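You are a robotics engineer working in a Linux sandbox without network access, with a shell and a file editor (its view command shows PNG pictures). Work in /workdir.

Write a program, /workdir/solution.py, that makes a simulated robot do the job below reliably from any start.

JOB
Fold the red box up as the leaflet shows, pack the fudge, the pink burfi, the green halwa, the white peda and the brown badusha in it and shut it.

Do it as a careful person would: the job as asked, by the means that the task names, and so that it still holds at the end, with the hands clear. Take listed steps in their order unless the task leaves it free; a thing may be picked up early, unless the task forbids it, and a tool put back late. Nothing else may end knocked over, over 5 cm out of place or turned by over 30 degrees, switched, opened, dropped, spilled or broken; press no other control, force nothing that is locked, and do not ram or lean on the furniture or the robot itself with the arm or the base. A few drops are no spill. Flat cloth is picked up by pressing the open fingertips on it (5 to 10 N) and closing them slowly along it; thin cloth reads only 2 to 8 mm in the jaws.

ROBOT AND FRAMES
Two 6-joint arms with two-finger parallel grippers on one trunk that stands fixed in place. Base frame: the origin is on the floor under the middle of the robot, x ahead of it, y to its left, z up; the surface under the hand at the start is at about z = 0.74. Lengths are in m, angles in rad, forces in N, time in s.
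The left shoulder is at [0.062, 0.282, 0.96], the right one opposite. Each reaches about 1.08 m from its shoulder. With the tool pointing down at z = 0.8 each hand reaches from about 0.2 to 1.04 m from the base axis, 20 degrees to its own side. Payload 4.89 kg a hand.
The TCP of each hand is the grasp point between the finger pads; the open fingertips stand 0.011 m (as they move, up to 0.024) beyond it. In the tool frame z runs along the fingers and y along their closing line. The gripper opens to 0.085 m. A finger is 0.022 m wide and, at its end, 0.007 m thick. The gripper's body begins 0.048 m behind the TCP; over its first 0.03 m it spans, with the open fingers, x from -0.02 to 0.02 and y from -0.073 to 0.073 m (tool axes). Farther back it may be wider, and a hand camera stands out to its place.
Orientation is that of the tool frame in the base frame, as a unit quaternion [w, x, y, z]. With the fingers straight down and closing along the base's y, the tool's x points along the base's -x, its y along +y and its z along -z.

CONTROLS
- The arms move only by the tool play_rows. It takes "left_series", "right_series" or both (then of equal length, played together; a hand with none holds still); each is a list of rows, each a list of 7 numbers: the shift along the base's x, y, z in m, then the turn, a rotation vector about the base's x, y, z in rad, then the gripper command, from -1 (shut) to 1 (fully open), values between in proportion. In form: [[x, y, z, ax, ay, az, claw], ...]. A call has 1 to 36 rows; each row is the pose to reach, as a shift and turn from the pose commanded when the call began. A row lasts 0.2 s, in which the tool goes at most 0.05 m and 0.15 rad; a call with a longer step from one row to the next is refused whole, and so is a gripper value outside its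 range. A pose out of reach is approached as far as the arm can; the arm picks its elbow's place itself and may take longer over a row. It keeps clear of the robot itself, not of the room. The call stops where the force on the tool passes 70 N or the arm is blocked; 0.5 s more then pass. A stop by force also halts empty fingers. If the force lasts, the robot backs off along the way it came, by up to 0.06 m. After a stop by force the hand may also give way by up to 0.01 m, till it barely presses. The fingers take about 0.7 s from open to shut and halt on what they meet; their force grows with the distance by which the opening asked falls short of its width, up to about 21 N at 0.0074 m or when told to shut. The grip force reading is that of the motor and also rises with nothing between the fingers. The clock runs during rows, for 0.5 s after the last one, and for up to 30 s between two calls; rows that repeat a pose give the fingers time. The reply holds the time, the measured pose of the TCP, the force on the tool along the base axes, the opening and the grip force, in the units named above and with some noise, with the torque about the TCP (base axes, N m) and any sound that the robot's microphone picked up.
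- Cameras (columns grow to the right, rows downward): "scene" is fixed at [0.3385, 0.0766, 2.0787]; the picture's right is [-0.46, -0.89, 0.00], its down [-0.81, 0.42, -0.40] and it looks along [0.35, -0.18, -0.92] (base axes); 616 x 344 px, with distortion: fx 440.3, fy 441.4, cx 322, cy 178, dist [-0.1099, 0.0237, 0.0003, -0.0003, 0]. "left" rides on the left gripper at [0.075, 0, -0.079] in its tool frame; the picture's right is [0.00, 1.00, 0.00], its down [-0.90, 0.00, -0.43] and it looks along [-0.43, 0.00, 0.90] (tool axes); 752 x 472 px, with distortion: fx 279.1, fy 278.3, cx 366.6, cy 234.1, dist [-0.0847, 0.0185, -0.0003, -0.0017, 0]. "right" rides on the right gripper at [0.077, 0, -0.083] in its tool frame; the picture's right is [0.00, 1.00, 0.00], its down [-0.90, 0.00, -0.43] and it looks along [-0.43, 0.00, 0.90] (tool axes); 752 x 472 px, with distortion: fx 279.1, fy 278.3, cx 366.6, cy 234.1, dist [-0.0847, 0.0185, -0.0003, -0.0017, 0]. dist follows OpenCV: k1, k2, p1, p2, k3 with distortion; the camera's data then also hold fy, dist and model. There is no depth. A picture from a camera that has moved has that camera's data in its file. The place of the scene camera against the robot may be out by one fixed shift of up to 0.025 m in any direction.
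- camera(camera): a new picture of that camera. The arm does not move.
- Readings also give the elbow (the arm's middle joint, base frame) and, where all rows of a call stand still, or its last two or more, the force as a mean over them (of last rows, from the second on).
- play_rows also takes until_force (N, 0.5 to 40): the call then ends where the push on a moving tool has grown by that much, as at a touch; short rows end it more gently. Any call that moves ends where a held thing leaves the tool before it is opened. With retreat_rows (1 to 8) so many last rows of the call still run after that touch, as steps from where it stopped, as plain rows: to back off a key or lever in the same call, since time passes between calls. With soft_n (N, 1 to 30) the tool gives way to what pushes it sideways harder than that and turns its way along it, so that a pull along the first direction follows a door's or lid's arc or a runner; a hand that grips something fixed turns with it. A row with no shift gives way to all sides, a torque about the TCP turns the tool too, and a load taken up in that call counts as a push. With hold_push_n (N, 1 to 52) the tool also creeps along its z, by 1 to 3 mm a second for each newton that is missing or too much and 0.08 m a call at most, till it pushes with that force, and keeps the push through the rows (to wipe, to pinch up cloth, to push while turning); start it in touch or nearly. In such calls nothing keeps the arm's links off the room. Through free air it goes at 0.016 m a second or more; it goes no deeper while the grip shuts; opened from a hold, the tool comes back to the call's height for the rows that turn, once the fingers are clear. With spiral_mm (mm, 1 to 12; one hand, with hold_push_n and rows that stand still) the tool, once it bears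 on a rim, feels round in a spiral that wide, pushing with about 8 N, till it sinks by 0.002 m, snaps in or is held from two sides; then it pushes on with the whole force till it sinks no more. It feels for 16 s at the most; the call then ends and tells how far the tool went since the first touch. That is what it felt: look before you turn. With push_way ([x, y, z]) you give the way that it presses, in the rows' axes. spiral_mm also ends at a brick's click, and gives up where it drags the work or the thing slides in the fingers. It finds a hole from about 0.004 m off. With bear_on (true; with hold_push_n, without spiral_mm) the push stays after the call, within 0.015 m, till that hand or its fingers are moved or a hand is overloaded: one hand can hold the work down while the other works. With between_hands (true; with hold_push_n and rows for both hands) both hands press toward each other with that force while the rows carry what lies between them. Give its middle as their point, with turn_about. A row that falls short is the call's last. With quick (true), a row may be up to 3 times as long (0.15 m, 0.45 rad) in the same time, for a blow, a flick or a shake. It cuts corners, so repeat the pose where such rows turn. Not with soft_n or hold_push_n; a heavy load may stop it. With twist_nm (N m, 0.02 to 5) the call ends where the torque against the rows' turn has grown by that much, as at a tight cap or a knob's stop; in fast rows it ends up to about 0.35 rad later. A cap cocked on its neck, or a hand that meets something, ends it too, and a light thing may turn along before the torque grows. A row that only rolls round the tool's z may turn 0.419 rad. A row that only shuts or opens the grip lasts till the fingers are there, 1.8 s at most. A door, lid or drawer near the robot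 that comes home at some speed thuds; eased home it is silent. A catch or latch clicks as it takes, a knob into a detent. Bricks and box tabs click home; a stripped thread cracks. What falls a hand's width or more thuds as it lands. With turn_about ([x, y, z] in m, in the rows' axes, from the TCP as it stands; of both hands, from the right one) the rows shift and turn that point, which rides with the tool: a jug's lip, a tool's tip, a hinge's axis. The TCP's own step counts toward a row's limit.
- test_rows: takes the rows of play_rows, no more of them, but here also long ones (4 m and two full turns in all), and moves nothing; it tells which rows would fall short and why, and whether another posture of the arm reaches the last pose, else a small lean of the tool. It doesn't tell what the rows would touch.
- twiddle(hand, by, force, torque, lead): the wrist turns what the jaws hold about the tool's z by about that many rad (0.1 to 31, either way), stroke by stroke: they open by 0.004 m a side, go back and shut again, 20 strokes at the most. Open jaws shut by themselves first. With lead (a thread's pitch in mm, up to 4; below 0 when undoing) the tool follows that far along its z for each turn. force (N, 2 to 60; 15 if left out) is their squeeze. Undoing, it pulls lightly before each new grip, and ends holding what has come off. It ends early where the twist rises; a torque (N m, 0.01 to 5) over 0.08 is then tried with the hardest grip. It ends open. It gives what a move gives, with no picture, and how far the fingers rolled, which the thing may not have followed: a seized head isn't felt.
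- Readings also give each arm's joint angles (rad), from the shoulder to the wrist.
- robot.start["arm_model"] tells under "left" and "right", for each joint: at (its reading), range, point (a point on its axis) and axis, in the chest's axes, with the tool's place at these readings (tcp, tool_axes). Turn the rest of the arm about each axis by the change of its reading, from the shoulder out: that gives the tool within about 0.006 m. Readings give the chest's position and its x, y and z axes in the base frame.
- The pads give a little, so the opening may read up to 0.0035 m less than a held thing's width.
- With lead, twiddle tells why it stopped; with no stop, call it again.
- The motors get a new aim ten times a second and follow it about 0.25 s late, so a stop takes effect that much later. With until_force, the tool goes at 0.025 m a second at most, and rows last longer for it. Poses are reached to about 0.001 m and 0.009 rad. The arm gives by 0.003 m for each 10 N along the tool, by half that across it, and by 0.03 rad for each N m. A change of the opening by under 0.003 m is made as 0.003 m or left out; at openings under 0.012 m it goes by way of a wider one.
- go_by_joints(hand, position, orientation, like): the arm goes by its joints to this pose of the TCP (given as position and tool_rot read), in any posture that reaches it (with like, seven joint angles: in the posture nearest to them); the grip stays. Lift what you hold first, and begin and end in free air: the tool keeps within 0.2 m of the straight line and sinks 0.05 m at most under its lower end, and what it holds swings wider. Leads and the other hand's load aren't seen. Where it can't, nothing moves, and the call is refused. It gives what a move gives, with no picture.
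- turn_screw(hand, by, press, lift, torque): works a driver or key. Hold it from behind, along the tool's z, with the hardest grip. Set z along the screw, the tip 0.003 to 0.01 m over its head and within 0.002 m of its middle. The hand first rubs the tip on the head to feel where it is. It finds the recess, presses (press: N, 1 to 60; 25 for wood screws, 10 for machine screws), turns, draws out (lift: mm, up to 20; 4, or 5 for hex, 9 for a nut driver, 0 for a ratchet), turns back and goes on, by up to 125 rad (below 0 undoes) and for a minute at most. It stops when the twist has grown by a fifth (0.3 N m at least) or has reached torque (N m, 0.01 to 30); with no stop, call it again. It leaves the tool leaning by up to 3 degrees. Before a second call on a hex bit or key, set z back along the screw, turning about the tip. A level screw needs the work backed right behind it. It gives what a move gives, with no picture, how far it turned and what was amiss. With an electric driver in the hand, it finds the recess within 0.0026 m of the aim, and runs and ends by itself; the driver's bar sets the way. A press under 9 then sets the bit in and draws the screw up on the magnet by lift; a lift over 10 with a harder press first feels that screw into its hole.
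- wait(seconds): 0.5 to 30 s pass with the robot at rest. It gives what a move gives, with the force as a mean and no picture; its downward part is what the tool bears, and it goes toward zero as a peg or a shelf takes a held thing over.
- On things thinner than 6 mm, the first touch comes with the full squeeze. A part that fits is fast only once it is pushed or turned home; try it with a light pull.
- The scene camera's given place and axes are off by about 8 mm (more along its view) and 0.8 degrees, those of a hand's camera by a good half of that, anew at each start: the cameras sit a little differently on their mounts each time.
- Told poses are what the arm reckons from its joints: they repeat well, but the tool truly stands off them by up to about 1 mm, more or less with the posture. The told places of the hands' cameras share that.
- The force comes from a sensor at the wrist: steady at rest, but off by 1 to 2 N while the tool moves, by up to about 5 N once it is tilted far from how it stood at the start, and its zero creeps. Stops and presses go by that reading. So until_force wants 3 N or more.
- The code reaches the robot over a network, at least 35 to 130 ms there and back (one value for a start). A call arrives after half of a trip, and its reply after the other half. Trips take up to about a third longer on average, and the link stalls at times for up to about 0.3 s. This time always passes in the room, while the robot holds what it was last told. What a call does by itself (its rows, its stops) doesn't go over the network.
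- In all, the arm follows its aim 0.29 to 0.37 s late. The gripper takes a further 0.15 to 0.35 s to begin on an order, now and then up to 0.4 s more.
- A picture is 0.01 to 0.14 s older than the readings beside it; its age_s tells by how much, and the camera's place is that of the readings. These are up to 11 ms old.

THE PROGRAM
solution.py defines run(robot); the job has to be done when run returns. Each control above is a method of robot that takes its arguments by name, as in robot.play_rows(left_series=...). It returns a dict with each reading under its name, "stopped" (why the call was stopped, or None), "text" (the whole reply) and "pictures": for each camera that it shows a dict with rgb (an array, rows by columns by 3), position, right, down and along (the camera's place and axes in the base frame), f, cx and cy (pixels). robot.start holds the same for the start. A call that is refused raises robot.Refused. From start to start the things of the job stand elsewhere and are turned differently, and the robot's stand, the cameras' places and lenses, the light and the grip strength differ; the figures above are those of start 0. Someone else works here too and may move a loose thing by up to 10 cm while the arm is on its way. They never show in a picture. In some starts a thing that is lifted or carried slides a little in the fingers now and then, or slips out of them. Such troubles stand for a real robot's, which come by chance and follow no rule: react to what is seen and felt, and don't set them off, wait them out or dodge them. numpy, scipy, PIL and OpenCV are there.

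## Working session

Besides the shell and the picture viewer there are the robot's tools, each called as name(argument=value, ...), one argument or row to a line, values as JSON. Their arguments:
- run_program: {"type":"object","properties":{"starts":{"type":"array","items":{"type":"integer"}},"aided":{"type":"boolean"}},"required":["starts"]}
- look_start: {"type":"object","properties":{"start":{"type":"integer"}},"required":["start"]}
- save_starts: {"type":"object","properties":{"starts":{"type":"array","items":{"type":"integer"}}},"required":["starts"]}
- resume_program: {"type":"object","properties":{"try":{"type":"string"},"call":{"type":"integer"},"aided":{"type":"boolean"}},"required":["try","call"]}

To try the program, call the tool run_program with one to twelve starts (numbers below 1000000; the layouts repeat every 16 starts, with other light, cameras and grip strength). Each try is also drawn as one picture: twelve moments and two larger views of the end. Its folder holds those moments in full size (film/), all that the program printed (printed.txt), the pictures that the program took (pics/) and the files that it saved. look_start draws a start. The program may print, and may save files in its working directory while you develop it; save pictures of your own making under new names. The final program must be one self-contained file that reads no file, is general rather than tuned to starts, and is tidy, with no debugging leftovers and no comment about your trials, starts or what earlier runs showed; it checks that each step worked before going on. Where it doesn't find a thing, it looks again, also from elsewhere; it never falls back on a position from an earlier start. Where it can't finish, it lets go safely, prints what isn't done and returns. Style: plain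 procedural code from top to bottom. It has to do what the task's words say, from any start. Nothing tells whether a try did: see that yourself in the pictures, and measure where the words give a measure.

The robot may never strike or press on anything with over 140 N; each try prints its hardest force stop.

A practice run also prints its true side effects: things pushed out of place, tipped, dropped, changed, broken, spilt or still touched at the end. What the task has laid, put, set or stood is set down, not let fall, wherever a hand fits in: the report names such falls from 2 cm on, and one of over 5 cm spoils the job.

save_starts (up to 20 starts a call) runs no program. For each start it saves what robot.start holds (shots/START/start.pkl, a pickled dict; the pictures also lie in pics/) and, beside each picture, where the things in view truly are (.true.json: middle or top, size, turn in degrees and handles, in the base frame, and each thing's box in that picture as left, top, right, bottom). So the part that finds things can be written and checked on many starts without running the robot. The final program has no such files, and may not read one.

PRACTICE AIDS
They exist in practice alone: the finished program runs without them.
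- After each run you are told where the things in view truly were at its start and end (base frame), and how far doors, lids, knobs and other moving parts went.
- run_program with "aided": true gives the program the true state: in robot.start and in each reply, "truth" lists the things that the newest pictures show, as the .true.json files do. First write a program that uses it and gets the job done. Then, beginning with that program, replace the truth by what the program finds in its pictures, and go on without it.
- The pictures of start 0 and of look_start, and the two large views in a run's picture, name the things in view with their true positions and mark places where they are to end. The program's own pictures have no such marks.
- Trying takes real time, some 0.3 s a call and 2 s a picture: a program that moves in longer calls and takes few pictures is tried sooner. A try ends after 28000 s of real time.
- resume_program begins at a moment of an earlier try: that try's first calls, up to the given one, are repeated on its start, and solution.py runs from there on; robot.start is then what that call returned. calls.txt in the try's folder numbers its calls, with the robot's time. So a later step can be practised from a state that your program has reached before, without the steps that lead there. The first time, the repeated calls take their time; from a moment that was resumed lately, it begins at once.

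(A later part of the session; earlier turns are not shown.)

View /workdir/runs/054_start24/film.png

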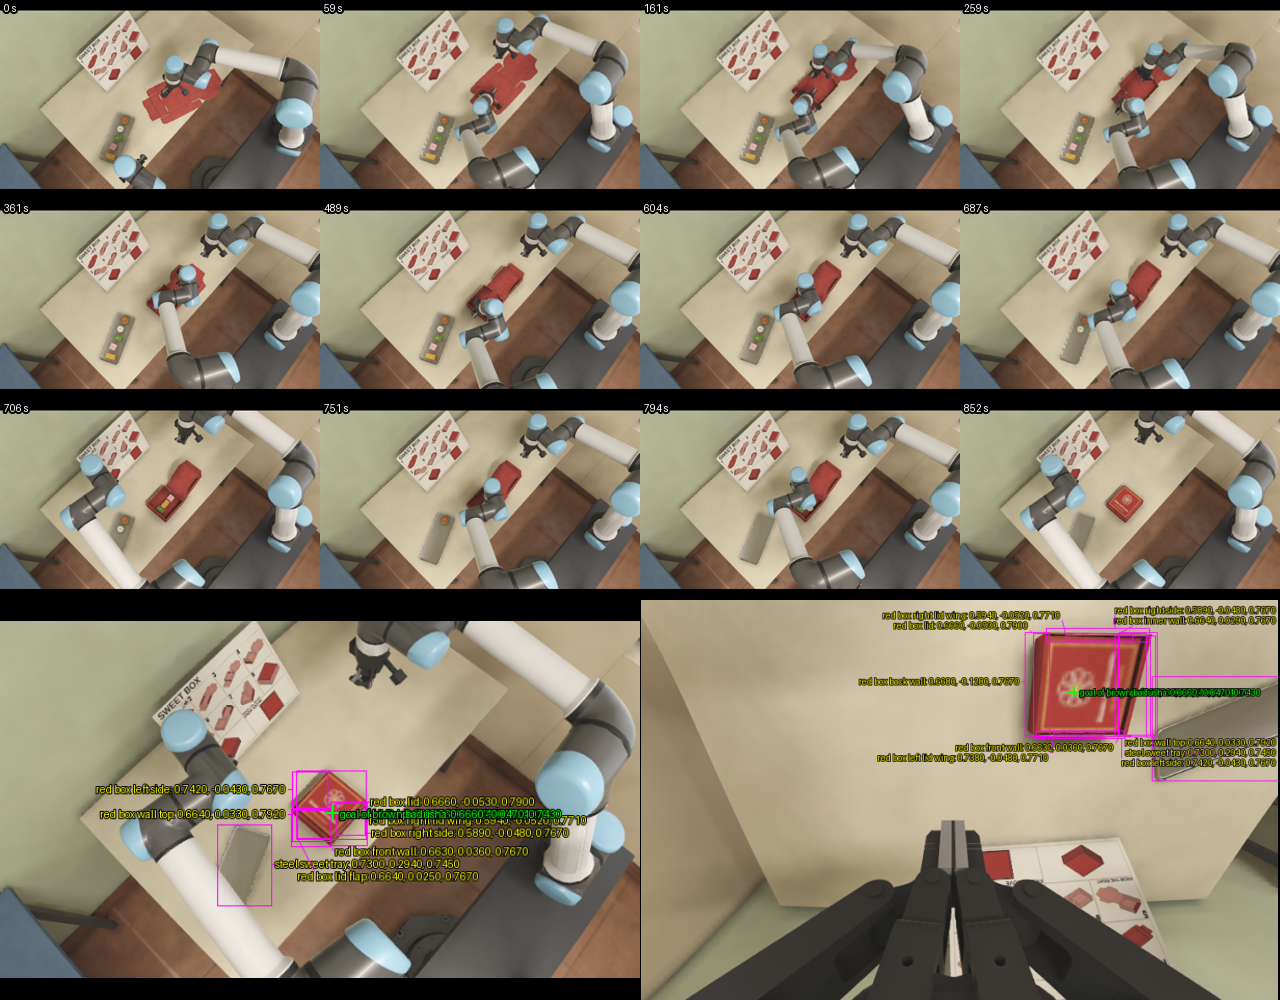

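```bash
cd /workdir && wc -l src/* && cat src/10_motion.py src/20_see.py
```

```text
  248 src/10_motion.py
  233 src/20_see.py
  109 src/22_sweets.py
  164 src/25_look.py
  394 src/30_fold.py
  155 src/40_pack.py
   69 src/50_shut.py
   38 src/60_run.py
 1410 total
"""Fold the sweet box as its leaflet shows, pack the five sweets in it and shut it.

Places on the box are given in its own frame, in mm: u runs from the front wall (-) to the lid (+),
v across it (+ away from the robot) and z up from the table. Azimuths are degrees from u toward v.
"""
import cv2
import numpy as np
from scipy.optimize import least_squares
from scipy.spatial.transform import Rotation

HANDS = ("left", "right")
UP = np.array([0.0, 0.0, 1.0])
DOWN = np.diag([-1.0, 1.0, -1.0])
SHOULDERS = {"left": np.array([0.06, 0.42, 0.96]), "right": np.array([0.06, -0.42, 0.96])}
TABLE_Z = 0.74
FULL_OPEN = 85.0

world = {}


class Trouble(Exception):
    """A step that did not work and cannot be put right."""


# ---------------------------------------------------------------- geometry

def sin(degrees):
    return np.sin(np.radians(degrees))


def cos(degrees):
    return np.cos(np.radians(degrees))


def heading(azimuth):
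    return np.array([cos(azimuth), sin(azimuth), 0.0])


def ray(elevation):
    return np.array([cos(elevation), 0.0, sin(elevation)])


def turn(axis, degrees):
    return Rotation.from_rotvec(np.radians(degrees) * np.asarray(axis, float)).as_matrix()


def turn_between(start, end):
    return Rotation.from_matrix(end @ start.T).as_rotvec()


def wrap(degrees, period=360.0):
    return (degrees + period / 2) % period - period / 2


def box_axes():
    return turn(UP, world["box"][2])


def on_box(point, box=None):
    """The base-frame place of a point given in mm in the frame of the box, which stands at (x, y, yaw)."""
    x, y, yaw = world["box"] if box is None else box
    return np.array([x, y, world["table"]]) + np.asarray(point, float) @ turn(UP, yaw).T / 1000


def in_box(place):
    return (np.asarray(place) - on_box([0, 0, 0])) @ box_axes() * 1000


def apart(one, other):
    """How far apart, in mm, two poses of the box put its ends."""
    ends = [[-140, 0, 0], [280, 0, 0]]
    return np.linalg.norm(on_box(ends, one) - on_box(ends, other), axis=1).max() * 1000


def follow(pose, before, after):
    """A hand's pose at the box, taken along as the box goes from one pose to another."""
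    spin = turn(UP, after[2] - before[2])
    return on_box([0, 0, 0], after) + spin @ (pose[0] - on_box([0, 0, 0], before)), spin @ pose[1], pose[2]


def attitude(camera, lean=0.0, toward=0.0, yaw=None):
    """Tool axes with the camera on the side `camera` and the wrist leaning by `lean` to the side `toward`."""
    yaw = world["box"][2] if yaw is None else yaw
    return turn(heading(yaw + toward + 90), lean) @ turn(UP, yaw + camera + 180) @ DOWN


def tip_reach(opening):
    """How far the fingertips stand beyond the TCP, in m, at this opening in mm."""
    return np.interp(opening, [0, 20, 42.5, 65, 85], [0.024, 0.0236, 0.0217, 0.0174, 0.011])


def tip_drop(axes, normal=UP):
    """How far, in mm, the middle of the shut fingertips stands off a face (normal in base axes) that they touch."""
    across, thick = abs(axes[:, 0] @ normal), abs(axes[:, 1] @ normal)
    return 6 * across + 6.5 * thick + 5 * (1 - np.sqrt(max(0.0, 1 - across ** 2)))


def tips_at(point, axes, opening=0.0):
    """The pose (TCP, axes, opening) that has the middle between the fingertips at this point of the box."""
    return on_box(point) - axes[:, 2] * tip_reach(opening), axes, opening


def above(pose, height):
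    """The pose, raised as far as it takes to have the fingertips `height` mm over the table."""
    return np.array([*pose[0][:2], max(pose[0][2], world["table"] + height / 1000 + 0.024)]), *pose[1:]


def spare_reach(hand, pose):
    """How much farther, in m, the arm could stretch from this pose."""
    wrist = pose[0] - pose[1][:, 2] * 0.242 - SHOULDERS[hand]
    offset = np.sign(SHOULDERS[hand][1]) * np.arcsin(0.134 / np.hypot(*wrist[:2]))
    normal = heading(np.degrees(np.arctan2(wrist[1], wrist[0]) + offset) + 90)
    wrist, link = wrist - normal * (wrist @ normal), np.cross(normal, pose[1][:, 2])
    return 0.817 - min(np.linalg.norm(wrist + link * sign / np.linalg.norm(link)) for sign in (-0.1, 0.1))


# ---------------------------------------------------------------- moving the arms

def measured(hand):
    reply = world["reply"]
    w, x, y, z = reply[hand + "_tool_rot"]
    return np.array(reply[hand + "_position"]), Rotation.from_quat([x, y, z, w]).as_matrix()


def tips(hand):
    """Where the fingertips are, in the frame of the box."""
    place, axes = measured(hand)
    return in_box(place + axes[:, 2] * tip_reach(opening_of(hand)))


def opening_of(hand):
    return world["reply"][hand + "_grip_width"] * 1000


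def grip_force(hand):
    return world["reply"][hand + "_finger_force"]


def force(hand):
    return np.array(world["reply"][hand + "_ft_force"])


def resync(hand):
    """Take the measured pose for the commanded one, where the two have come apart."""
    place, axes = measured(hand)
    aim, aim_axes, opening = world[hand]
    if np.linalg.norm(turn_between(axes, aim_axes)) < 0.02:
        axes = aim_axes
    world[hand] = (place if np.linalg.norm(place - aim) > 0.0012 else aim, axes, opening)


def play(routes, step=40.0, swing=7.5, loaded=False, **options):
    """Lead each hand of `routes` through its poses, in rows of at most `step` mm and `swing` degrees.

    `loaded` says that the hands end up bearing on something. Returns why the move was stopped, or None.
    """
    rows = {hand: [] for hand in routes}
    last = {hand: world[hand] for hand in routes}
    for index in range(max(len(route) for route in routes.values())):
        goal = {hand: route[min(index, len(route) - 1)] for hand, route in routes.items()}
        shift = {hand: goal[hand][0] - last[hand][0] for hand in routes}
        spin = {hand: turn_between(last[hand][1], goal[hand][1]) for hand in routes}
        need = [max(np.linalg.norm(shift[hand]) * 1000 / step, np.degrees(np.linalg.norm(spin[hand])) / swing)
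                for hand in routes]
        count = max(1, int(np.ceil(max(need) - 1e-6)))
        for hand in routes:
            for part in np.arange(1, count + 1) / count:
                rows[hand].append((last[hand][0] + shift[hand] * part,
                                   Rotation.from_rotvec(spin[hand] * part).as_matrix() @ last[hand][1], goal[hand][2]))
        last = goal
    for first in range(0, len(next(iter(rows.values()))), 36):
        series = {}
        for hand in routes:
            place, axes, _ = world[hand]
            batch = rows[hand][first:first + 36]
            series[hand + "_series"] = [[*map(float, p - place), *map(float, turn_between(axes, a)),
                                         float(np.clip(2 * o / FULL_OPEN - 1, -1, 1))] for p, a, o in batch]
            world[hand] = batch[-1]
        world["reply"] = reply = world["robot"].play_rows(**series, **options)
        world["heard"] += reply["text"]
        for hand in routes:
            if reply["stopped"] or not loaded or "hold_push_n" in options:
                resync(hand)
        if reply["stopped"]:
            return reply["stopped"]
    return None


def move(hand, *poses, **options):
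    return play({hand: poses}, **options)


def shifted(hand, shift):
    """The hand's commanded pose, shifted by so many mm along the axes of the box."""
    place, axes, opening = world[hand]
    return place + box_axes() @ np.asarray(shift, float) / 1000, axes, opening


def go(hand, *poses, **options):
    """A move through free air that has to arrive."""
    stopped = move(hand, *poses, **options)
    if not stopped and np.linalg.norm(measured(hand)[0] - poses[-1][0]) > 0.0012:
        stopped = move(hand, poses[-1])
    if stopped or np.linalg.norm(measured(hand)[0] - poses[-1][0]) > 0.004:
        raise Trouble(f"the {hand} hand did not get to its place ({stopped or 'out of reach'})")


def work(hand, *poses, **options):
    """A move that bears on the card. Where the card leaves the fingers, which ends a call, it goes on from there."""
    for _ in range(4):
        if not move(hand, *poses, loaded=True, **options):
            return
        if "left the tool" not in world["reply"]["text"]:
            break
        poses = poses[np.argmin([np.linalg.norm(pose[0] - world[hand][0]) for pose in poses]):]
    raise Trouble(f"the {hand} hand was blocked")


def travel(hand, pose, height=110.0):
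    """Rise till the fingertips are `height` mm over the table, cross over and come down to the pose."""
    go(hand, above(world[hand], height), above(pose, height), pose)


def set_jaws(hand, opening):
    move(hand, (*world[hand][:2], float(opening)), loaded=True)


def feel(hand, way, reach, newtons=4.0):
    """Creep up to `reach` mm along `way` (box axes) till the fingers touch something."""
    return bool(move(hand, shifted(hand, np.asarray(way, float) * reach), step=1.5, until_force=newtons))


def push_way(way):
    return [float(part) for part in box_axes() @ way / np.linalg.norm(way)]


def bear_down(hand, newtons):
    """Leave the hand pressing down, and ease off the sideways push that the arm's give adds to that."""
    options = dict(hold_push_n=newtons, push_way=push_way(-UP), bear_on=True)
    move(hand, *[world[hand]] * 6, **options)
    sideways = box_axes().T @ force(hand) * [1, 1, 0]
    if np.linalg.norm(sideways) > 3:
        eased = shifted(hand, sideways * 0.25)
        move(hand, *[eased] * 4, **options)


def let_up(hand, height=45.0):
    move(hand, shifted(hand, UP * height), step=10)


# ---------------------------------------------------------------- pictures

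def digest(camera, picture):
    """A picture with its colours taken relative to the table's, which cancels the light and the camera's cast."""
    view = dict(camera=camera, place=np.array(picture["position"]),
                axes=np.column_stack([picture[key] for key in ("right", "down", "along")]),
                focal=np.array([picture["f"], picture.get("fy", picture["f"])]),
                middle=np.array([picture["cx"], picture["cy"]]), dist=picture.get("dist", np.zeros(5)))
    rgb = np.asarray(picture["rgb"], np.float32) + 1
    top = np.stack(np.meshgrid(np.arange(0.62, 0.98, 0.005), np.arange(-0.6, 0.4, 0.005), world["table"]), -1)
    colours = sample(rgb, project(view, top[:, :, 0])).reshape(-1, 3)
    colours = colours[(colours[:, 0] < 1.35 * colours[:, 1]) & (colours[:, 1] > 60)]
    if len(colours) > 100:
        world["white"][camera] = np.median(colours[colours[:, 1] >= np.median(colours[:, 1])], axis=0)
    tint = rgb / world["white"].get(camera, np.percentile(rgb, 90, axis=(0, 1))).astype(np.float32)
    smooth = cv2.GaussianBlur(tint, (0, 0), 0.8)
    bright = smooth[..., 1]
    warm, blue = np.log(smooth[..., 0] / bright), np.log(smooth[..., 2] / bright)
    red = (warm > 0.5) & (blue > -0.2) & (smooth[..., 0] > 0.14)
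    table = (np.abs(warm) < 0.12) & (blue > -0.2) & (blue < 0.08) & (bright > 0.4)
    view.update(tint=tint, bright=bright, warm=warm, blue=blue, redness=tint[..., 0] - tint[..., 1],
                box=red.astype(np.float32) - table)
    return view


def take(*cameras):
    return [digest(camera, world["robot"].camera(camera=camera)["pictures"][camera]) for camera in cameras]


def project(view, points, mount=None):
    """The pixels of base-frame points. `mount` (mm and degrees) is how far the camera sits off its told place."""
    mount = world["mounts"][view["camera"]] if mount is None else mount
    local = (points - view["place"]) @ view["axes"] - mount[:3] / 1000
    local = local @ Rotation.from_rotvec(np.radians(mount[3:])).as_matrix()
    x, y = np.moveaxis(local[..., :2] / np.maximum(local[..., 2:], 0.005), -1, 0)
    k1, k2, p1, p2, k3 = view["dist"]
    r2 = np.minimum(x * x + y * y, 4.0)
    scale = 1 + r2 * (k1 + r2 * (k2 + r2 * k3))
    skew = 2 * np.clip(p1 * y + p2 * x, -0.02, 0.02)
    return np.stack([x * (scale + skew) + p2 * r2, y * (scale + skew) + p1 * r2], -1) * view["focal"] + view["middle"]


def sample(image, pixels):
    return cv2.remap(image, np.clip(pixels, -9, 9999).astype(np.float32), None, cv2.INTER_LINEAR)


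def filled(outlines, size):
    mask = np.zeros(size, np.uint8)
    for outline in outlines:
        cv2.fillPoly(mask, [np.round(np.clip(outline, -4000, 4000) * 8).astype(np.int32)], 1, shift=3)
    return mask


CELL = 0.004
PLAN = np.stack(np.meshgrid(np.arange(0.3, 1.3, CELL), np.arange(-0.85, 0.7, CELL), indexing="ij"), -1)


def from_above(view, image, height=0.0):
    """An image of this view, laid out on the cells of PLAN at `height` mm over the table."""
    level = np.full((*PLAN.shape[:2], 1), world["table"] + height / 1000)
    return sample(image, project(view, np.concatenate([PLAN, level], -1)))


def stencil(outlines, half):
    """Outlines (base x, y about their thing's origin) as a mask of cells, with the origin in its middle."""
    count = int(half / CELL)
    return filled([outline[:, 1::-1] / CELL + count for outline in outlines], (2 * count + 1,) * 2).astype(np.float32)


def matches(plan, mask):
    return cv2.filter2D(plan, -1, mask, borderType=cv2.BORDER_CONSTANT)


# ---------------------------------------------------------------- the box as hinged panels

def both_halves(*half):
    return [*half, *[(u, -v) for u, v in half[::-1]]]


SIDES = {-1: "near", 1: "far"}
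ENDS = {-1: "front", 1: "back"}
WING = [(138.7, 72), (142.5, 83), (150, 92), (163, 102), (186.5, 114.5), (262, 114.5), (278.2, 72)]
EAR = [(78.5, 79.5), (137.4, 79.5), (137.4, 115.5), (117.5, 125.5), (78.5, 125.5)]
PANELS = {  # name: the panel it hangs on, a point of the crease, the azimuth away from the crease, the outline
    "base": (None, (0, 0), 0, both_halves((-81.9, 76.5), (81.9, 76.5))),
    "front wall": ("base", (-81.9, 0), 180, both_halves((-132.8, 77.5), (-81.9, 77.5))),
    "wall top": ("front wall", (-132.8, 0), 180, both_halves((-139.7, 73.5), (-132.8, 73.5))),
    "inner wall": ("wall top", (-139.7, 0), 180,
                   both_halves((-188.5, 25), (-191.7, 25), (-191.7, 59), (-188.5, 59), (-188.5, 72.5), (-139.7, 72.5))),
    "back wall": ("base", (81.9, 0), 0, both_halves((81.9, 76), (133, 76))),
    "lid": ("back wall", (133, 0), 0, both_halves((133, 72), (285, 72))),
    "flap": ("lid", (285, 0), 0, both_halves((285, 66.7), (327.5, 55))),
    **{f"{name} wing": ("lid", (0, 72 * side), 90 * side, [(u, v * side) for u, v in WING])
       for side, name in SIDES.items()},
    **{f"{name} side": ("base", (0, 76.5 * side), 90 * side,
                        [(u, v * side) for u, v in ((-78.5, 76.5), (78.5, 76.5), (78.5, 127.5), (-78.5, 127.5))])
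       for side, name in SIDES.items()},
    **{f"{name} {place} ear": (f"{name} side", (78.5 * end, 0), 90 - 90 * end, [(u * end, v * side) for u, v in EAR])
       for side, name in SIDES.items() for end, place in ENDS.items()},
}


def rim_marks(outline, pitch=5.0):
    """Points along an outline, on the card's middle plane, and the outline's direction at each."""
    corners = np.array([(u, v, 1.5) for u, v in outline])
    points, ways = [], []
    for start, end in zip(corners, np.roll(corners, -1, axis=0)):
        length = np.linalg.norm(end - start)
        count = int(np.ceil(length / pitch))
        points += [start + (end - start) * part for part in (np.arange(count) + 0.5) / count]
        ways += [(end - start) / length] * count
    return np.array(points), np.array(ways)


RIMS = {name: rim_marks(panel[3]) for name, panel in PANELS.items()}
CORNERS = {name: np.array([(u, v, 1.5) for u, v in panel[3]]) for name, panel in PANELS.items()}


def panel_frames(box, bends):
    """For each panel the axes and the origin that take its flat points (mm) into the base frame."""
    frames = {}
    for name, (parent, crease, out, _) in PANELS.items():
        if parent is None:
            frames[name] = turn(UP, box[2]), on_box([0, 0, 0], box)
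            continue
        axes, origin = frames[parent]
        bent, crease = axes @ turn(heading(out - 90), bends[name]), np.array([*crease, 1.5]) / 1000
        frames[name] = bent, origin + (axes - bent) @ crease
    return frames


def on_face(frame, points, eye):
    """Flat points of a panel in the base frame, on the face of the card that is turned to `eye`."""
    axes, origin = frame
    return origin + (points + UP * 1.5 * np.sign((eye - origin) @ axes[:, 2] - 0.0015)) @ axes.T / 1000


def silhouette(view, frames):
    outlines = [project(view, on_face(frames[name], CORNERS[name], view["place"])) for name in PANELS]
    return filled(outlines, view["box"].shape)


def cover(views, box, bends):
    """The red pixels, less the table's, that the box would cover."""
    frames = panel_frames(box, bends)
    return sum(cv2.sumElems(cv2.copyTo(view["box"], silhouette(view, frames)))[0] for view in views)


def search_box(views, box, yaws, reach):
    """The pose, within `reach` of `box` and turned by one of `yaws`, at which the box covers most red."""
    plans = [from_above(view, view["box"]) for view in views]
    near = np.hypot(*np.moveaxis(PLAN - box[:2], -1, 0)) < reach
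    best = (-np.inf, box)
    for yaw in box[2] + np.asarray(yaws):
        frames, total = panel_frames((*box[:2], yaw), world["bends"]), 0
        for view, plan in zip(views, plans):
            eye, shadows = view["place"], []
            for name in PANELS:
                points = on_face(frames[name], CORNERS[name], eye) - eye
                stretch = np.clip((world["table"] - eye[2]) / np.minimum(points[:, 2:], -1e-3), 0, 3)
                shadows.append((eye + points * stretch)[:, :2] - box[:2])
            total = total + matches(plan, stencil(shadows, 0.4))
        cell = np.unravel_index(np.argmax(np.where(near, total, -np.inf)), near.shape)
        best = max(best, (total[cell], (*PLAN[cell], wrap(yaw))))
    return best[1]


def search_bends(views, box, bends, names):
    """Try each of the named creases at all angles, and keep the one that covers most red."""
    bends = dict(bends)
    for name in names:
        angles = np.append(bends[name], np.arange(-10.0 if "ear" in name else 0.0, 121, 6))
        scores = [cover(views, box, {**bends, name: angle}) - 3 * abs(angle - bends[name]) for angle in angles]
        bends[name] = angles[np.argmax(scores)]
    return bends


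def edge_marks(view, frames, reach):
    """For the rim points on the box's silhouette: where, within `reach` pixels across the rim, the red ends."""
    mask = silhouette(view, frames)
    points, ahead = (np.concatenate([on_face(frames[name], RIMS[name][0] + RIMS[name][1] * step, view["place"])
                                     for name in PANELS]) for step in (0, 1))
    pixels = project(view, points)
    along = project(view, ahead) - pixels
    outward = along[:, ::-1] * [1, -1] / (np.linalg.norm(along, axis=1, keepdims=True) + 1e-9)

    def across(image, steps):
        return sample(image, pixels[:, None] + outward[:, None] * np.asarray(steps, float)[None, :, None])

    outward *= np.where(across(mask, [2.5]) > 0, -1, 1)
    clear = (across(mask, [-3, -1.5, 2, 4, 6]) == [1, 1, 0, 0, 0]).all(axis=1)
    steps = np.arange(-reach - 4, reach + 4.1, 0.5)
    kind, redness, bright = (across(view[key], steps) for key in ("box", "redness", "bright"))
    drop = redness[:, 6:-10] - redness[:, 10:-6]
    fits = (kind[:, 3:-13] > 0.5) & (kind[:, 14:-2] < 0.5) & (np.minimum(bright[:, 13:-3], bright[:, 16:]) > 0.33)
    peak = np.argmax(drop * fits * (1 - 0.3 * np.abs(steps[8:-8]) / reach), axis=1)
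    rows = np.arange(len(peak))
    around = np.clip(peak[:, None] + np.arange(-3, 4), 0, drop.shape[1] - 1)
    weights = np.maximum(drop[rows[:, None], around] - 0.4 * drop[rows, peak, None], 1e-6)
    offset = (weights * steps[8:-8][around]).sum(axis=1) / weights.sum(axis=1)
    keep = np.flatnonzero(clear & fits[rows, peak] & (drop[rows, peak] > 0.06))
    return keep, outward[keep], (pixels + outward * offset[:, None])[keep]


def fit_box(views, box, bends, free=(), calibrate=()):
    """Fit the box's pose, the `free` creases and the mounts of the cameras in `calibrate` to the red edges.

    Returns the pose, the creases' angles and the count of edge points that agree with them.
    """
    def unpack(values):
        mounts = dict(zip(calibrate, values[3 + len(free):].reshape(-1, 6)))
        return (*values[:2] / 1000, values[2]), {**bends, **dict(zip(free, values[3:]))}, {**world["mounts"], **mounts}

    def misses(values):
        pose, angles, mounts = unpack(values)
        frames, gaps = panel_frames(pose, angles), []
        for view, (keep, outward, found) in zip(views, marks):
            points = np.concatenate([on_face(frames[name], RIMS[name][0], view["place"]) for name in PANELS])[keep]
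            gap = ((project(view, points, mounts[view["camera"]]) - found) * outward).sum(axis=1) / (reach / 8)
            gaps.append(np.sign(gap) * np.sqrt(np.log1p(gap ** 2)))
        return np.concatenate([*gaps, (values - expected) / spread])

    expected = np.array([box[0] * 1000, box[1] * 1000, box[2], *[bends[name] for name in free], *[0] * 6 * len(calibrate)])
    spread = np.array([8, 8, 3, *[8] * len(free), *[2, 2, 2, 0.2, 0.2, 0.2] * len(calibrate)])
    values = np.concatenate([expected[:3 + len(free)], *[world["mounts"][camera] for camera in calibrate]])
    for reach in (14, 8, 4):
        frames = panel_frames(*unpack(values)[:2])
        marks = [edge_marks(view, frames, reach) for view in views]
        fit = least_squares(misses, values, x_scale=spread, max_nfev=12, ftol=1e-4)
        values, world["mounts"] = fit.x, unpack(fit.x)[2]
    return *unpack(values)[:2], int((np.abs(fit.fun[:-len(values)]) < 1.3).sum())
```

```bash
cd /workdir && cat src/22_sweets.py src/25_look.py
```

```text
# ---------------------------------------------------------------- the sweets and the table

SWEETS = {  # name: length, breadth and height in mm, and the logs of red and of blue over green
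    "fudge": (56, 30, 22, 0.22, -0.62),
    "pink burfi": (36, 36, 20, 0.2, 0.13),
    "green halwa": (46.4, 30, 21, -0.28, -0.61),
    "white peda": (38.4, 38.4, 18, 0.0, 0.0),
    "brown badusha": (45.5, 45.5, 21, 0.39, -0.46),
}
ROUND = ("white peda", "brown badusha")
TRAY_TOP = 4.0


def sweet_colour(view, name):
    """1 where a pixel has this sweet's colour, -1 where it has another, 0 where it is as dark as the fingers."""
    gaps = {other: np.hypot((view["warm"] - warm) / 0.14, (view["blue"] - blue) / (0.1 + 0.4 * abs(blue)))
            for other, (*_, warm, blue) in SWEETS.items()}
    like = (gaps[name] < 1.15) & (gaps[name] <= np.minimum.reduce(list(gaps.values())))
    like = like * np.clip(view["bright"] * 8 - 1, 0, 1)
    return np.where(view["tint"].max(axis=2) > 0.3, 2 * like - 1, 0).astype(np.float32)


def sweet_outline(name, yaw, margin=0.0):
    """The sweet's outline about its middle, in m along the base axes."""
    half = np.array([*SWEETS[name][:2], 0]) / 2 + margin
    unit = [heading(angle) for angle in range(0, 360, 20)] if name in ROUND else [[1, 1, 0], [-1, 1, 0], [-1, -1, 0], [1, -1, 0]]
    return (unit * half) @ turn(UP, yaw).T / 1000


def find_peda(views, near, reach):
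    """The peda is as white as the table. It is told by its pistachio, a green spot with white all round it."""
    steps = np.arange(-reach, reach, 0.0015)
    level = world["table"] + (TRAY_TOP + SWEETS["white peda"][2] + 1) / 1000
    cells = np.stack(np.meshgrid(near[0] + steps, near[1] + steps, level), -1)[:, :, 0]
    ring = np.float32(np.abs(np.hypot(*np.mgrid[-9:10, -9:10]) - 7.5) < 1.5)
    best = (0.07, None)
    for view in [view for view in views if view["camera"] in HANDS]:
        pixels = project(view, cells)
        warm, blue, bright = (sample(view[key], pixels) for key in ("warm", "blue", "bright"))
        green = cv2.GaussianBlur(np.minimum(-blue, -4 * warm), (0, 0), 1.2)
        score = green - 2 * matches(np.hypot(warm, blue) + np.float32(bright < 0.42), ring / ring.sum())
        cell = np.unravel_index(np.argmax(score * (off_edge(cells) > 0)), score.shape)
        if score[cell] > best[0]:
            best = score[cell], (*cells[cell][:2], 0.0)
    return best[1]


def fit_top(view, name, pose):
    """The pose, near this one, at which the rim of the sweet's top runs along edges and has its colour within."""
    grid = np.stack(np.meshgrid(*[np.arange(-48, 49) / 1000] * 2, 0, indexing="ij"), -1)[:, :, 0]
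    half = np.array(SWEETS[name][:2]) / 2 - 0.5
    beyond = (np.linalg.norm(grid, axis=2) * 1000 - half[0] if name in ROUND
              else (np.abs(grid[..., :2]) * 1000 - half).max(axis=2))
    body = np.float32(np.clip(0.5 - beyond, 0, 1))[16:-16, 16:-16]
    middle = [*pose[:2], world["table"] + (TRAY_TOP + SWEETS[name][2] * (0.72 if name in ROUND else 0.95)) / 1000]
    shade, colour = np.log(view["tint"] + 0.2), sweet_colour(view, name)

    def best_at(yaw):
        cells = grid @ turn(UP, yaw).T + middle
        pixels = project(view, cells)
        score = 0.3 * matches(sample(colour, pixels), body / body.sum())
        for rim, slope in zip(np.abs(np.gradient(body)), np.gradient(sample(shade, pixels), axis=(0, 1))):
            score += matches(np.sqrt(np.linalg.norm(slope, axis=2)), rim / rim.sum())
        cell = np.unravel_index(np.argmax(score), score.shape)
        return score[cell], *cells[cell][:2], yaw

    rough = max(map(best_at, [0] if name in ROUND else range(0, 180, 3)))
    return max(map(best_at, rough[3] + np.arange(-2.5, 2.6, 0.5)))[1:]


def find_sweet(views, name, near, reach):
    """The sweet's pose (x, y, yaw) within `reach` of `near`, or None if no such thing shows there."""
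    if name == "white peda":
        return find_peda(views, near, reach)
    plans = [from_above(view, sweet_colour(view, name), TRAY_TOP + 0.7 * SWEETS[name][2]) for view in views]
    plan = sum(plans) / np.maximum(sum(np.abs(plan) for plan in plans), 1)
    allowed = (np.hypot(*np.moveaxis(PLAN - near[:2], -1, 0)) < reach) & (off_edge(PLAN) > 0.01)
    best = (-np.inf,)
    for yaw in [0] if name in ROUND else range(0, 180, 15):
        core, body, halo = (stencil([sweet_outline(name, yaw, margin)], 0.06) for margin in (-4, 4, 14))
        score = matches(plan, core / core.sum() - (halo - body) / (halo - body).sum())
        cell = np.unravel_index(np.argmax(np.where(allowed, score, -np.inf)), score.shape)
        best = max(best, (score[cell], cell))
    if best[0] < 0.7:
        return None
    place = [*PLAN[best[1]], world["table"]]
    shown = [(cv2.blur(plan, (7, 7))[best[1]] + 1) ** 3 / np.linalg.norm(view["place"] - place) for view, plan in zip(views, plans)]
    return fit_top(views[np.argmax(shown)], name, place)


def off_edge(places):
    """How far places (base x, y) lie behind the table's near edge."""
    x, angle = world["edge"]
    return (np.asarray(places)[..., :2] - [x, 0]) @ heading(angle)[:2]


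def find_edge(views):
    """The table's near edge: its x at y = 0, and the azimuth that leads from it straight across the table."""
    steps = 0
    for view in views:
        table, other = (from_above(view, np.float32(view["box"] == kind)) for kind in (-1, 0))
        steps = steps + np.roll(table, -2, axis=0) * np.roll(other, 2, axis=0)
    cells = PLAN[0, :, 1]
    columns = np.flatnonzero((cells > -0.6) & (cells < 0.3))
    lines = [(x, angle) for x in np.arange(0.42, 0.78, CELL) for angle in np.arange(-15, 15.1, 0.5)]
    return max(lines, key=lambda line: steps[
        np.round((line[0] - cells[columns] * np.tan(np.radians(line[1])) - PLAN[0, 0, 0]) / CELL).astype(int).clip(0), columns].sum())


# ---------------------------------------------------------------- keeping track of the things

def sees_box(views, box, bends):
    """Whether the pictures show red, and hardly any table, where the box is taken to be."""
    frames = panel_frames(box, bends)
    inside = np.concatenate([view["box"][silhouette(view, frames) > 0] for view in views])
    return (inside > 0).sum() > 1500 and (inside < 0).sum() < 0.15 * (inside > 0).sum()


def bent_creases():
    """The creases that have been bent and are still free to spring."""
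    return [name for name, angle in world["bends"].items() if angle and name not in world["locked"]]


def look(*creases):
    """Find the box anew, wherever it has got to, and measure the named creases."""
    for yaws, reach in ((range(-24, 25, 6), 0.16), (range(0, 360, 6), 0.6), (range(0, 360, 6), 0.6)):
        views = take("left", "right", "scene")
        box, bends = world["box"], world["bends"]
        found = search_box(views, box, yaws, reach)
        if apart(found, box) > 12:
            found = search_box(views, found, range(-4, 5, 2), 0.04)
            box = max((box, found), key=lambda pose: cover(views, pose, bends))
        bends = search_bends(views, box, bends, creases)
        box, bends, count = fit_box(views, box, bends, sorted({*creases, *bent_creases()}))
        if count > 80 and sees_box(views, box, bends):
            world["box"] = box
            world["bends"].update({name: bends[name] for name in creases})
            return views
        if reach > 0.5:
            stand_back()
        creases = [name for name in PANELS if name not in world["locked"]]
    raise Trouble("the box is not to be seen")


def stand_back():
    """Let go, and take both hands up to where their cameras have the whole table in view."""
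    if world["taken from"] and holds_sweet(world["taken from"][0]):
        set_down(*world["taken from"])
    for hand in HANDS:
        if opening_of(hand) > 1.5 and grip_force(hand) > 1:
            set_jaws(hand, min(opening_of(hand) + 20, FULL_OPEN))
    world.update({"pinching": False, "holding": None, "taken from": None})
    play({hand: [above(world[hand], 240)] for hand in HANDS}, step=25)
    play({"left": [(np.array([0.8, 0.17, 1.12]), DOWN, 0.0)], "right": [(np.array([0.74, -0.27, 1.12]), DOWN, 0.0)]})


def park(hand):
    """Take a hand out of the other's way, to a place beyond its own end of the box from which it sees the box."""
    pose = tips_at([300 if hand == "right" else -330, -40, 240], attitude(-90))
    if np.linalg.norm(world[hand][0] - pose[0]) > 0.03:
        move(hand, above(world[hand], 200), pose)


def overlook(*creases, u=60.0):
    """Look at the box with the right hand's camera from high above it."""
    pose = tips_at([u, 60, 200], attitude(-90))
    move("right", above(world["right"], 130), above(pose, 130))
    return look(*creases)


def reach_for(hand, pose, height=110.0):
    """Travel to a pose at the box while nothing holds it, with another look from just above."""
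    start = world["box"]
    move(hand, above(world[hand], height), above(pose, height))
    look()
    if apart(start, world["box"]) > 15:
        raise Trouble("the box was moved")
    travel(hand, follow(pose, start, world["box"]), height)


def find_sweets(views, names, reach=0.14):
    """Find these sweets anew, each near where it was seen last. Returns those that do not show."""
    found = {name: find_sweet(views, name, np.array(world["sweets"][name]), reach) for name in names}
    world["sweets"].update({name: pose for name, pose in found.items() if pose})
    return [name for name in names if not found[name]]


def note_tray(views):
    """The tray lies under the row of sweets. Keep points along its rim, and the sweets' own places."""
    middle = find_sweet(views, "green halwa", np.array([0.85, 0.1]), 0.7)
    if middle is None:
        return False
    world["sweets"] = dict.fromkeys(SWEETS, middle)
    if set(find_sweets(views, SWEETS, 0.24)) - {"white peda"}:
        return False
    places = np.array([pose[:2] for pose in world["sweets"].values()])
    along, across = np.linalg.svd(places - places.mean(axis=0))[2]
    rim = rim_marks(both_halves((-150, 60), (150, 60)), 10)[0][:, :2] / 1000
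    world["tray"] = np.vstack([(places.min(axis=0) + places.max(axis=0)) / 2 + rim @ [along, across], places])
    return True


def survey():
    """Find the blank, the table's near edge and the tray."""
    first = [digest(camera, picture) for camera, picture in world["robot"].start["pictures"].items()]
    stand_back()
    for shift in (0.07, -0.16, 0.0):
        views = take("left", "right", "scene")
        world["edge"] = find_edge(first + views)
        box = search_box(views, (0.75, -0.15, 0.0), range(0, 360, 6), 0.7)
        world["box"] = fit_box(views, box, world["bends"], calibrate=("left", "right", "scene"))[0]
        if sees_box(views, world["box"], world["bends"]) and note_tray(views):
            return
        play({hand: [(world[hand][0] + [shift, 0, 0], DOWN, 0.0)] for hand in HANDS})
    raise Trouble("the blank or a sweet is not to be seen")


def calibrate():
    """Work out how the cameras sit on their mounts, from views of the flat blank with the hands turned two ways."""
    for _ in range(3):
        views = []
        for left, right in (((-215, 0, 0), (330, 0, 180)), ((-150, 50, -90), (90, 70, -90))):
            poses = {"left": tips_at([*left[:2], 170], attitude(left[2], 15, 215)),
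                     "right": tips_at([*right[:2], 180], attitude(right[2]))}
            play({hand: [above(world[hand], 130), poses[hand]] for hand in HANDS})
            before = world["box"]
            views += look()
        if apart(before, world["box"]) < 10:
            for _ in range(2):
                world["box"] = fit_box(views, world["box"], world["bends"], calibrate=("left", "right", "scene"))[0]
            return
    raise Trouble("the blank does not lie still")


# ---------------------------------------------------------------- where to work

BLANK = [(-138, 138, 128), (-192, 328, 78), (138, 280, 115)]


def clearance(box, zones):
    """How far, in mm, the tray stays off these zones (from u, to u, half width) of a box at this pose."""
    u, v = ((world["tray"] - box[:2]) @ turn(UP, box[2])[:2, :2] * 1000).T
    return min(np.maximum.reduce([low - u, u - high, np.abs(v) - half]).min() for low, high, half in zones)


def best_place(duties, zones, depths, y):
    """The pose of the box, near this y and along the table's edge, at which the hands reach all their `duties`
    and the tray is out of the `zones`. `depths` are the distances from the edge to choose from, the best first."""
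    def cost(box):
        spare = min(spare_reach(hand, follow(pose, world["box"], box)) for hand, pose in duties) * 1000
        return (max(0, 25 - spare) ** 2 + max(0, -clearance(box, zones)) ** 2 * 0.5 + abs(box[1] - y) * 300
                + abs(off_edge(box[:2]) - depths[0]) * 3000 + abs(box[2] + 90 - angle) * 8)

    x, angle = world["edge"]
    places = [(x + (depth - side * sin(angle)) / cos(angle), side, angle - 90 + skew)
              for depth in depths for side in np.arange(-0.4, y + 0.05, 0.015) for skew in (-10, -5, 0, 5)]
    return min(places, key=cost)


def way_round(goal, zones):
    """Poses that take the box to `goal` without pushing the tray."""
    start = np.array(world["box"])
    goal = np.array([*goal[:2], start[2] + wrap(goal[2] - start[2])])

    def route(aside):
        via = (start + goal) / 2 + [0, -aside, 0]
        count = int(apart(start, goal) / 30 + aside / 0.015) + 1
        return [a + (b - a) * part for a, b in ((start, via), (via, goal)) for part in np.arange(1, count + 1) / count]

    return max((route(aside) for aside in np.arange(0, 0.13, 0.02)),
               key=lambda poses: min(8, *[clearance(pose, zones) for pose in poses]))
```

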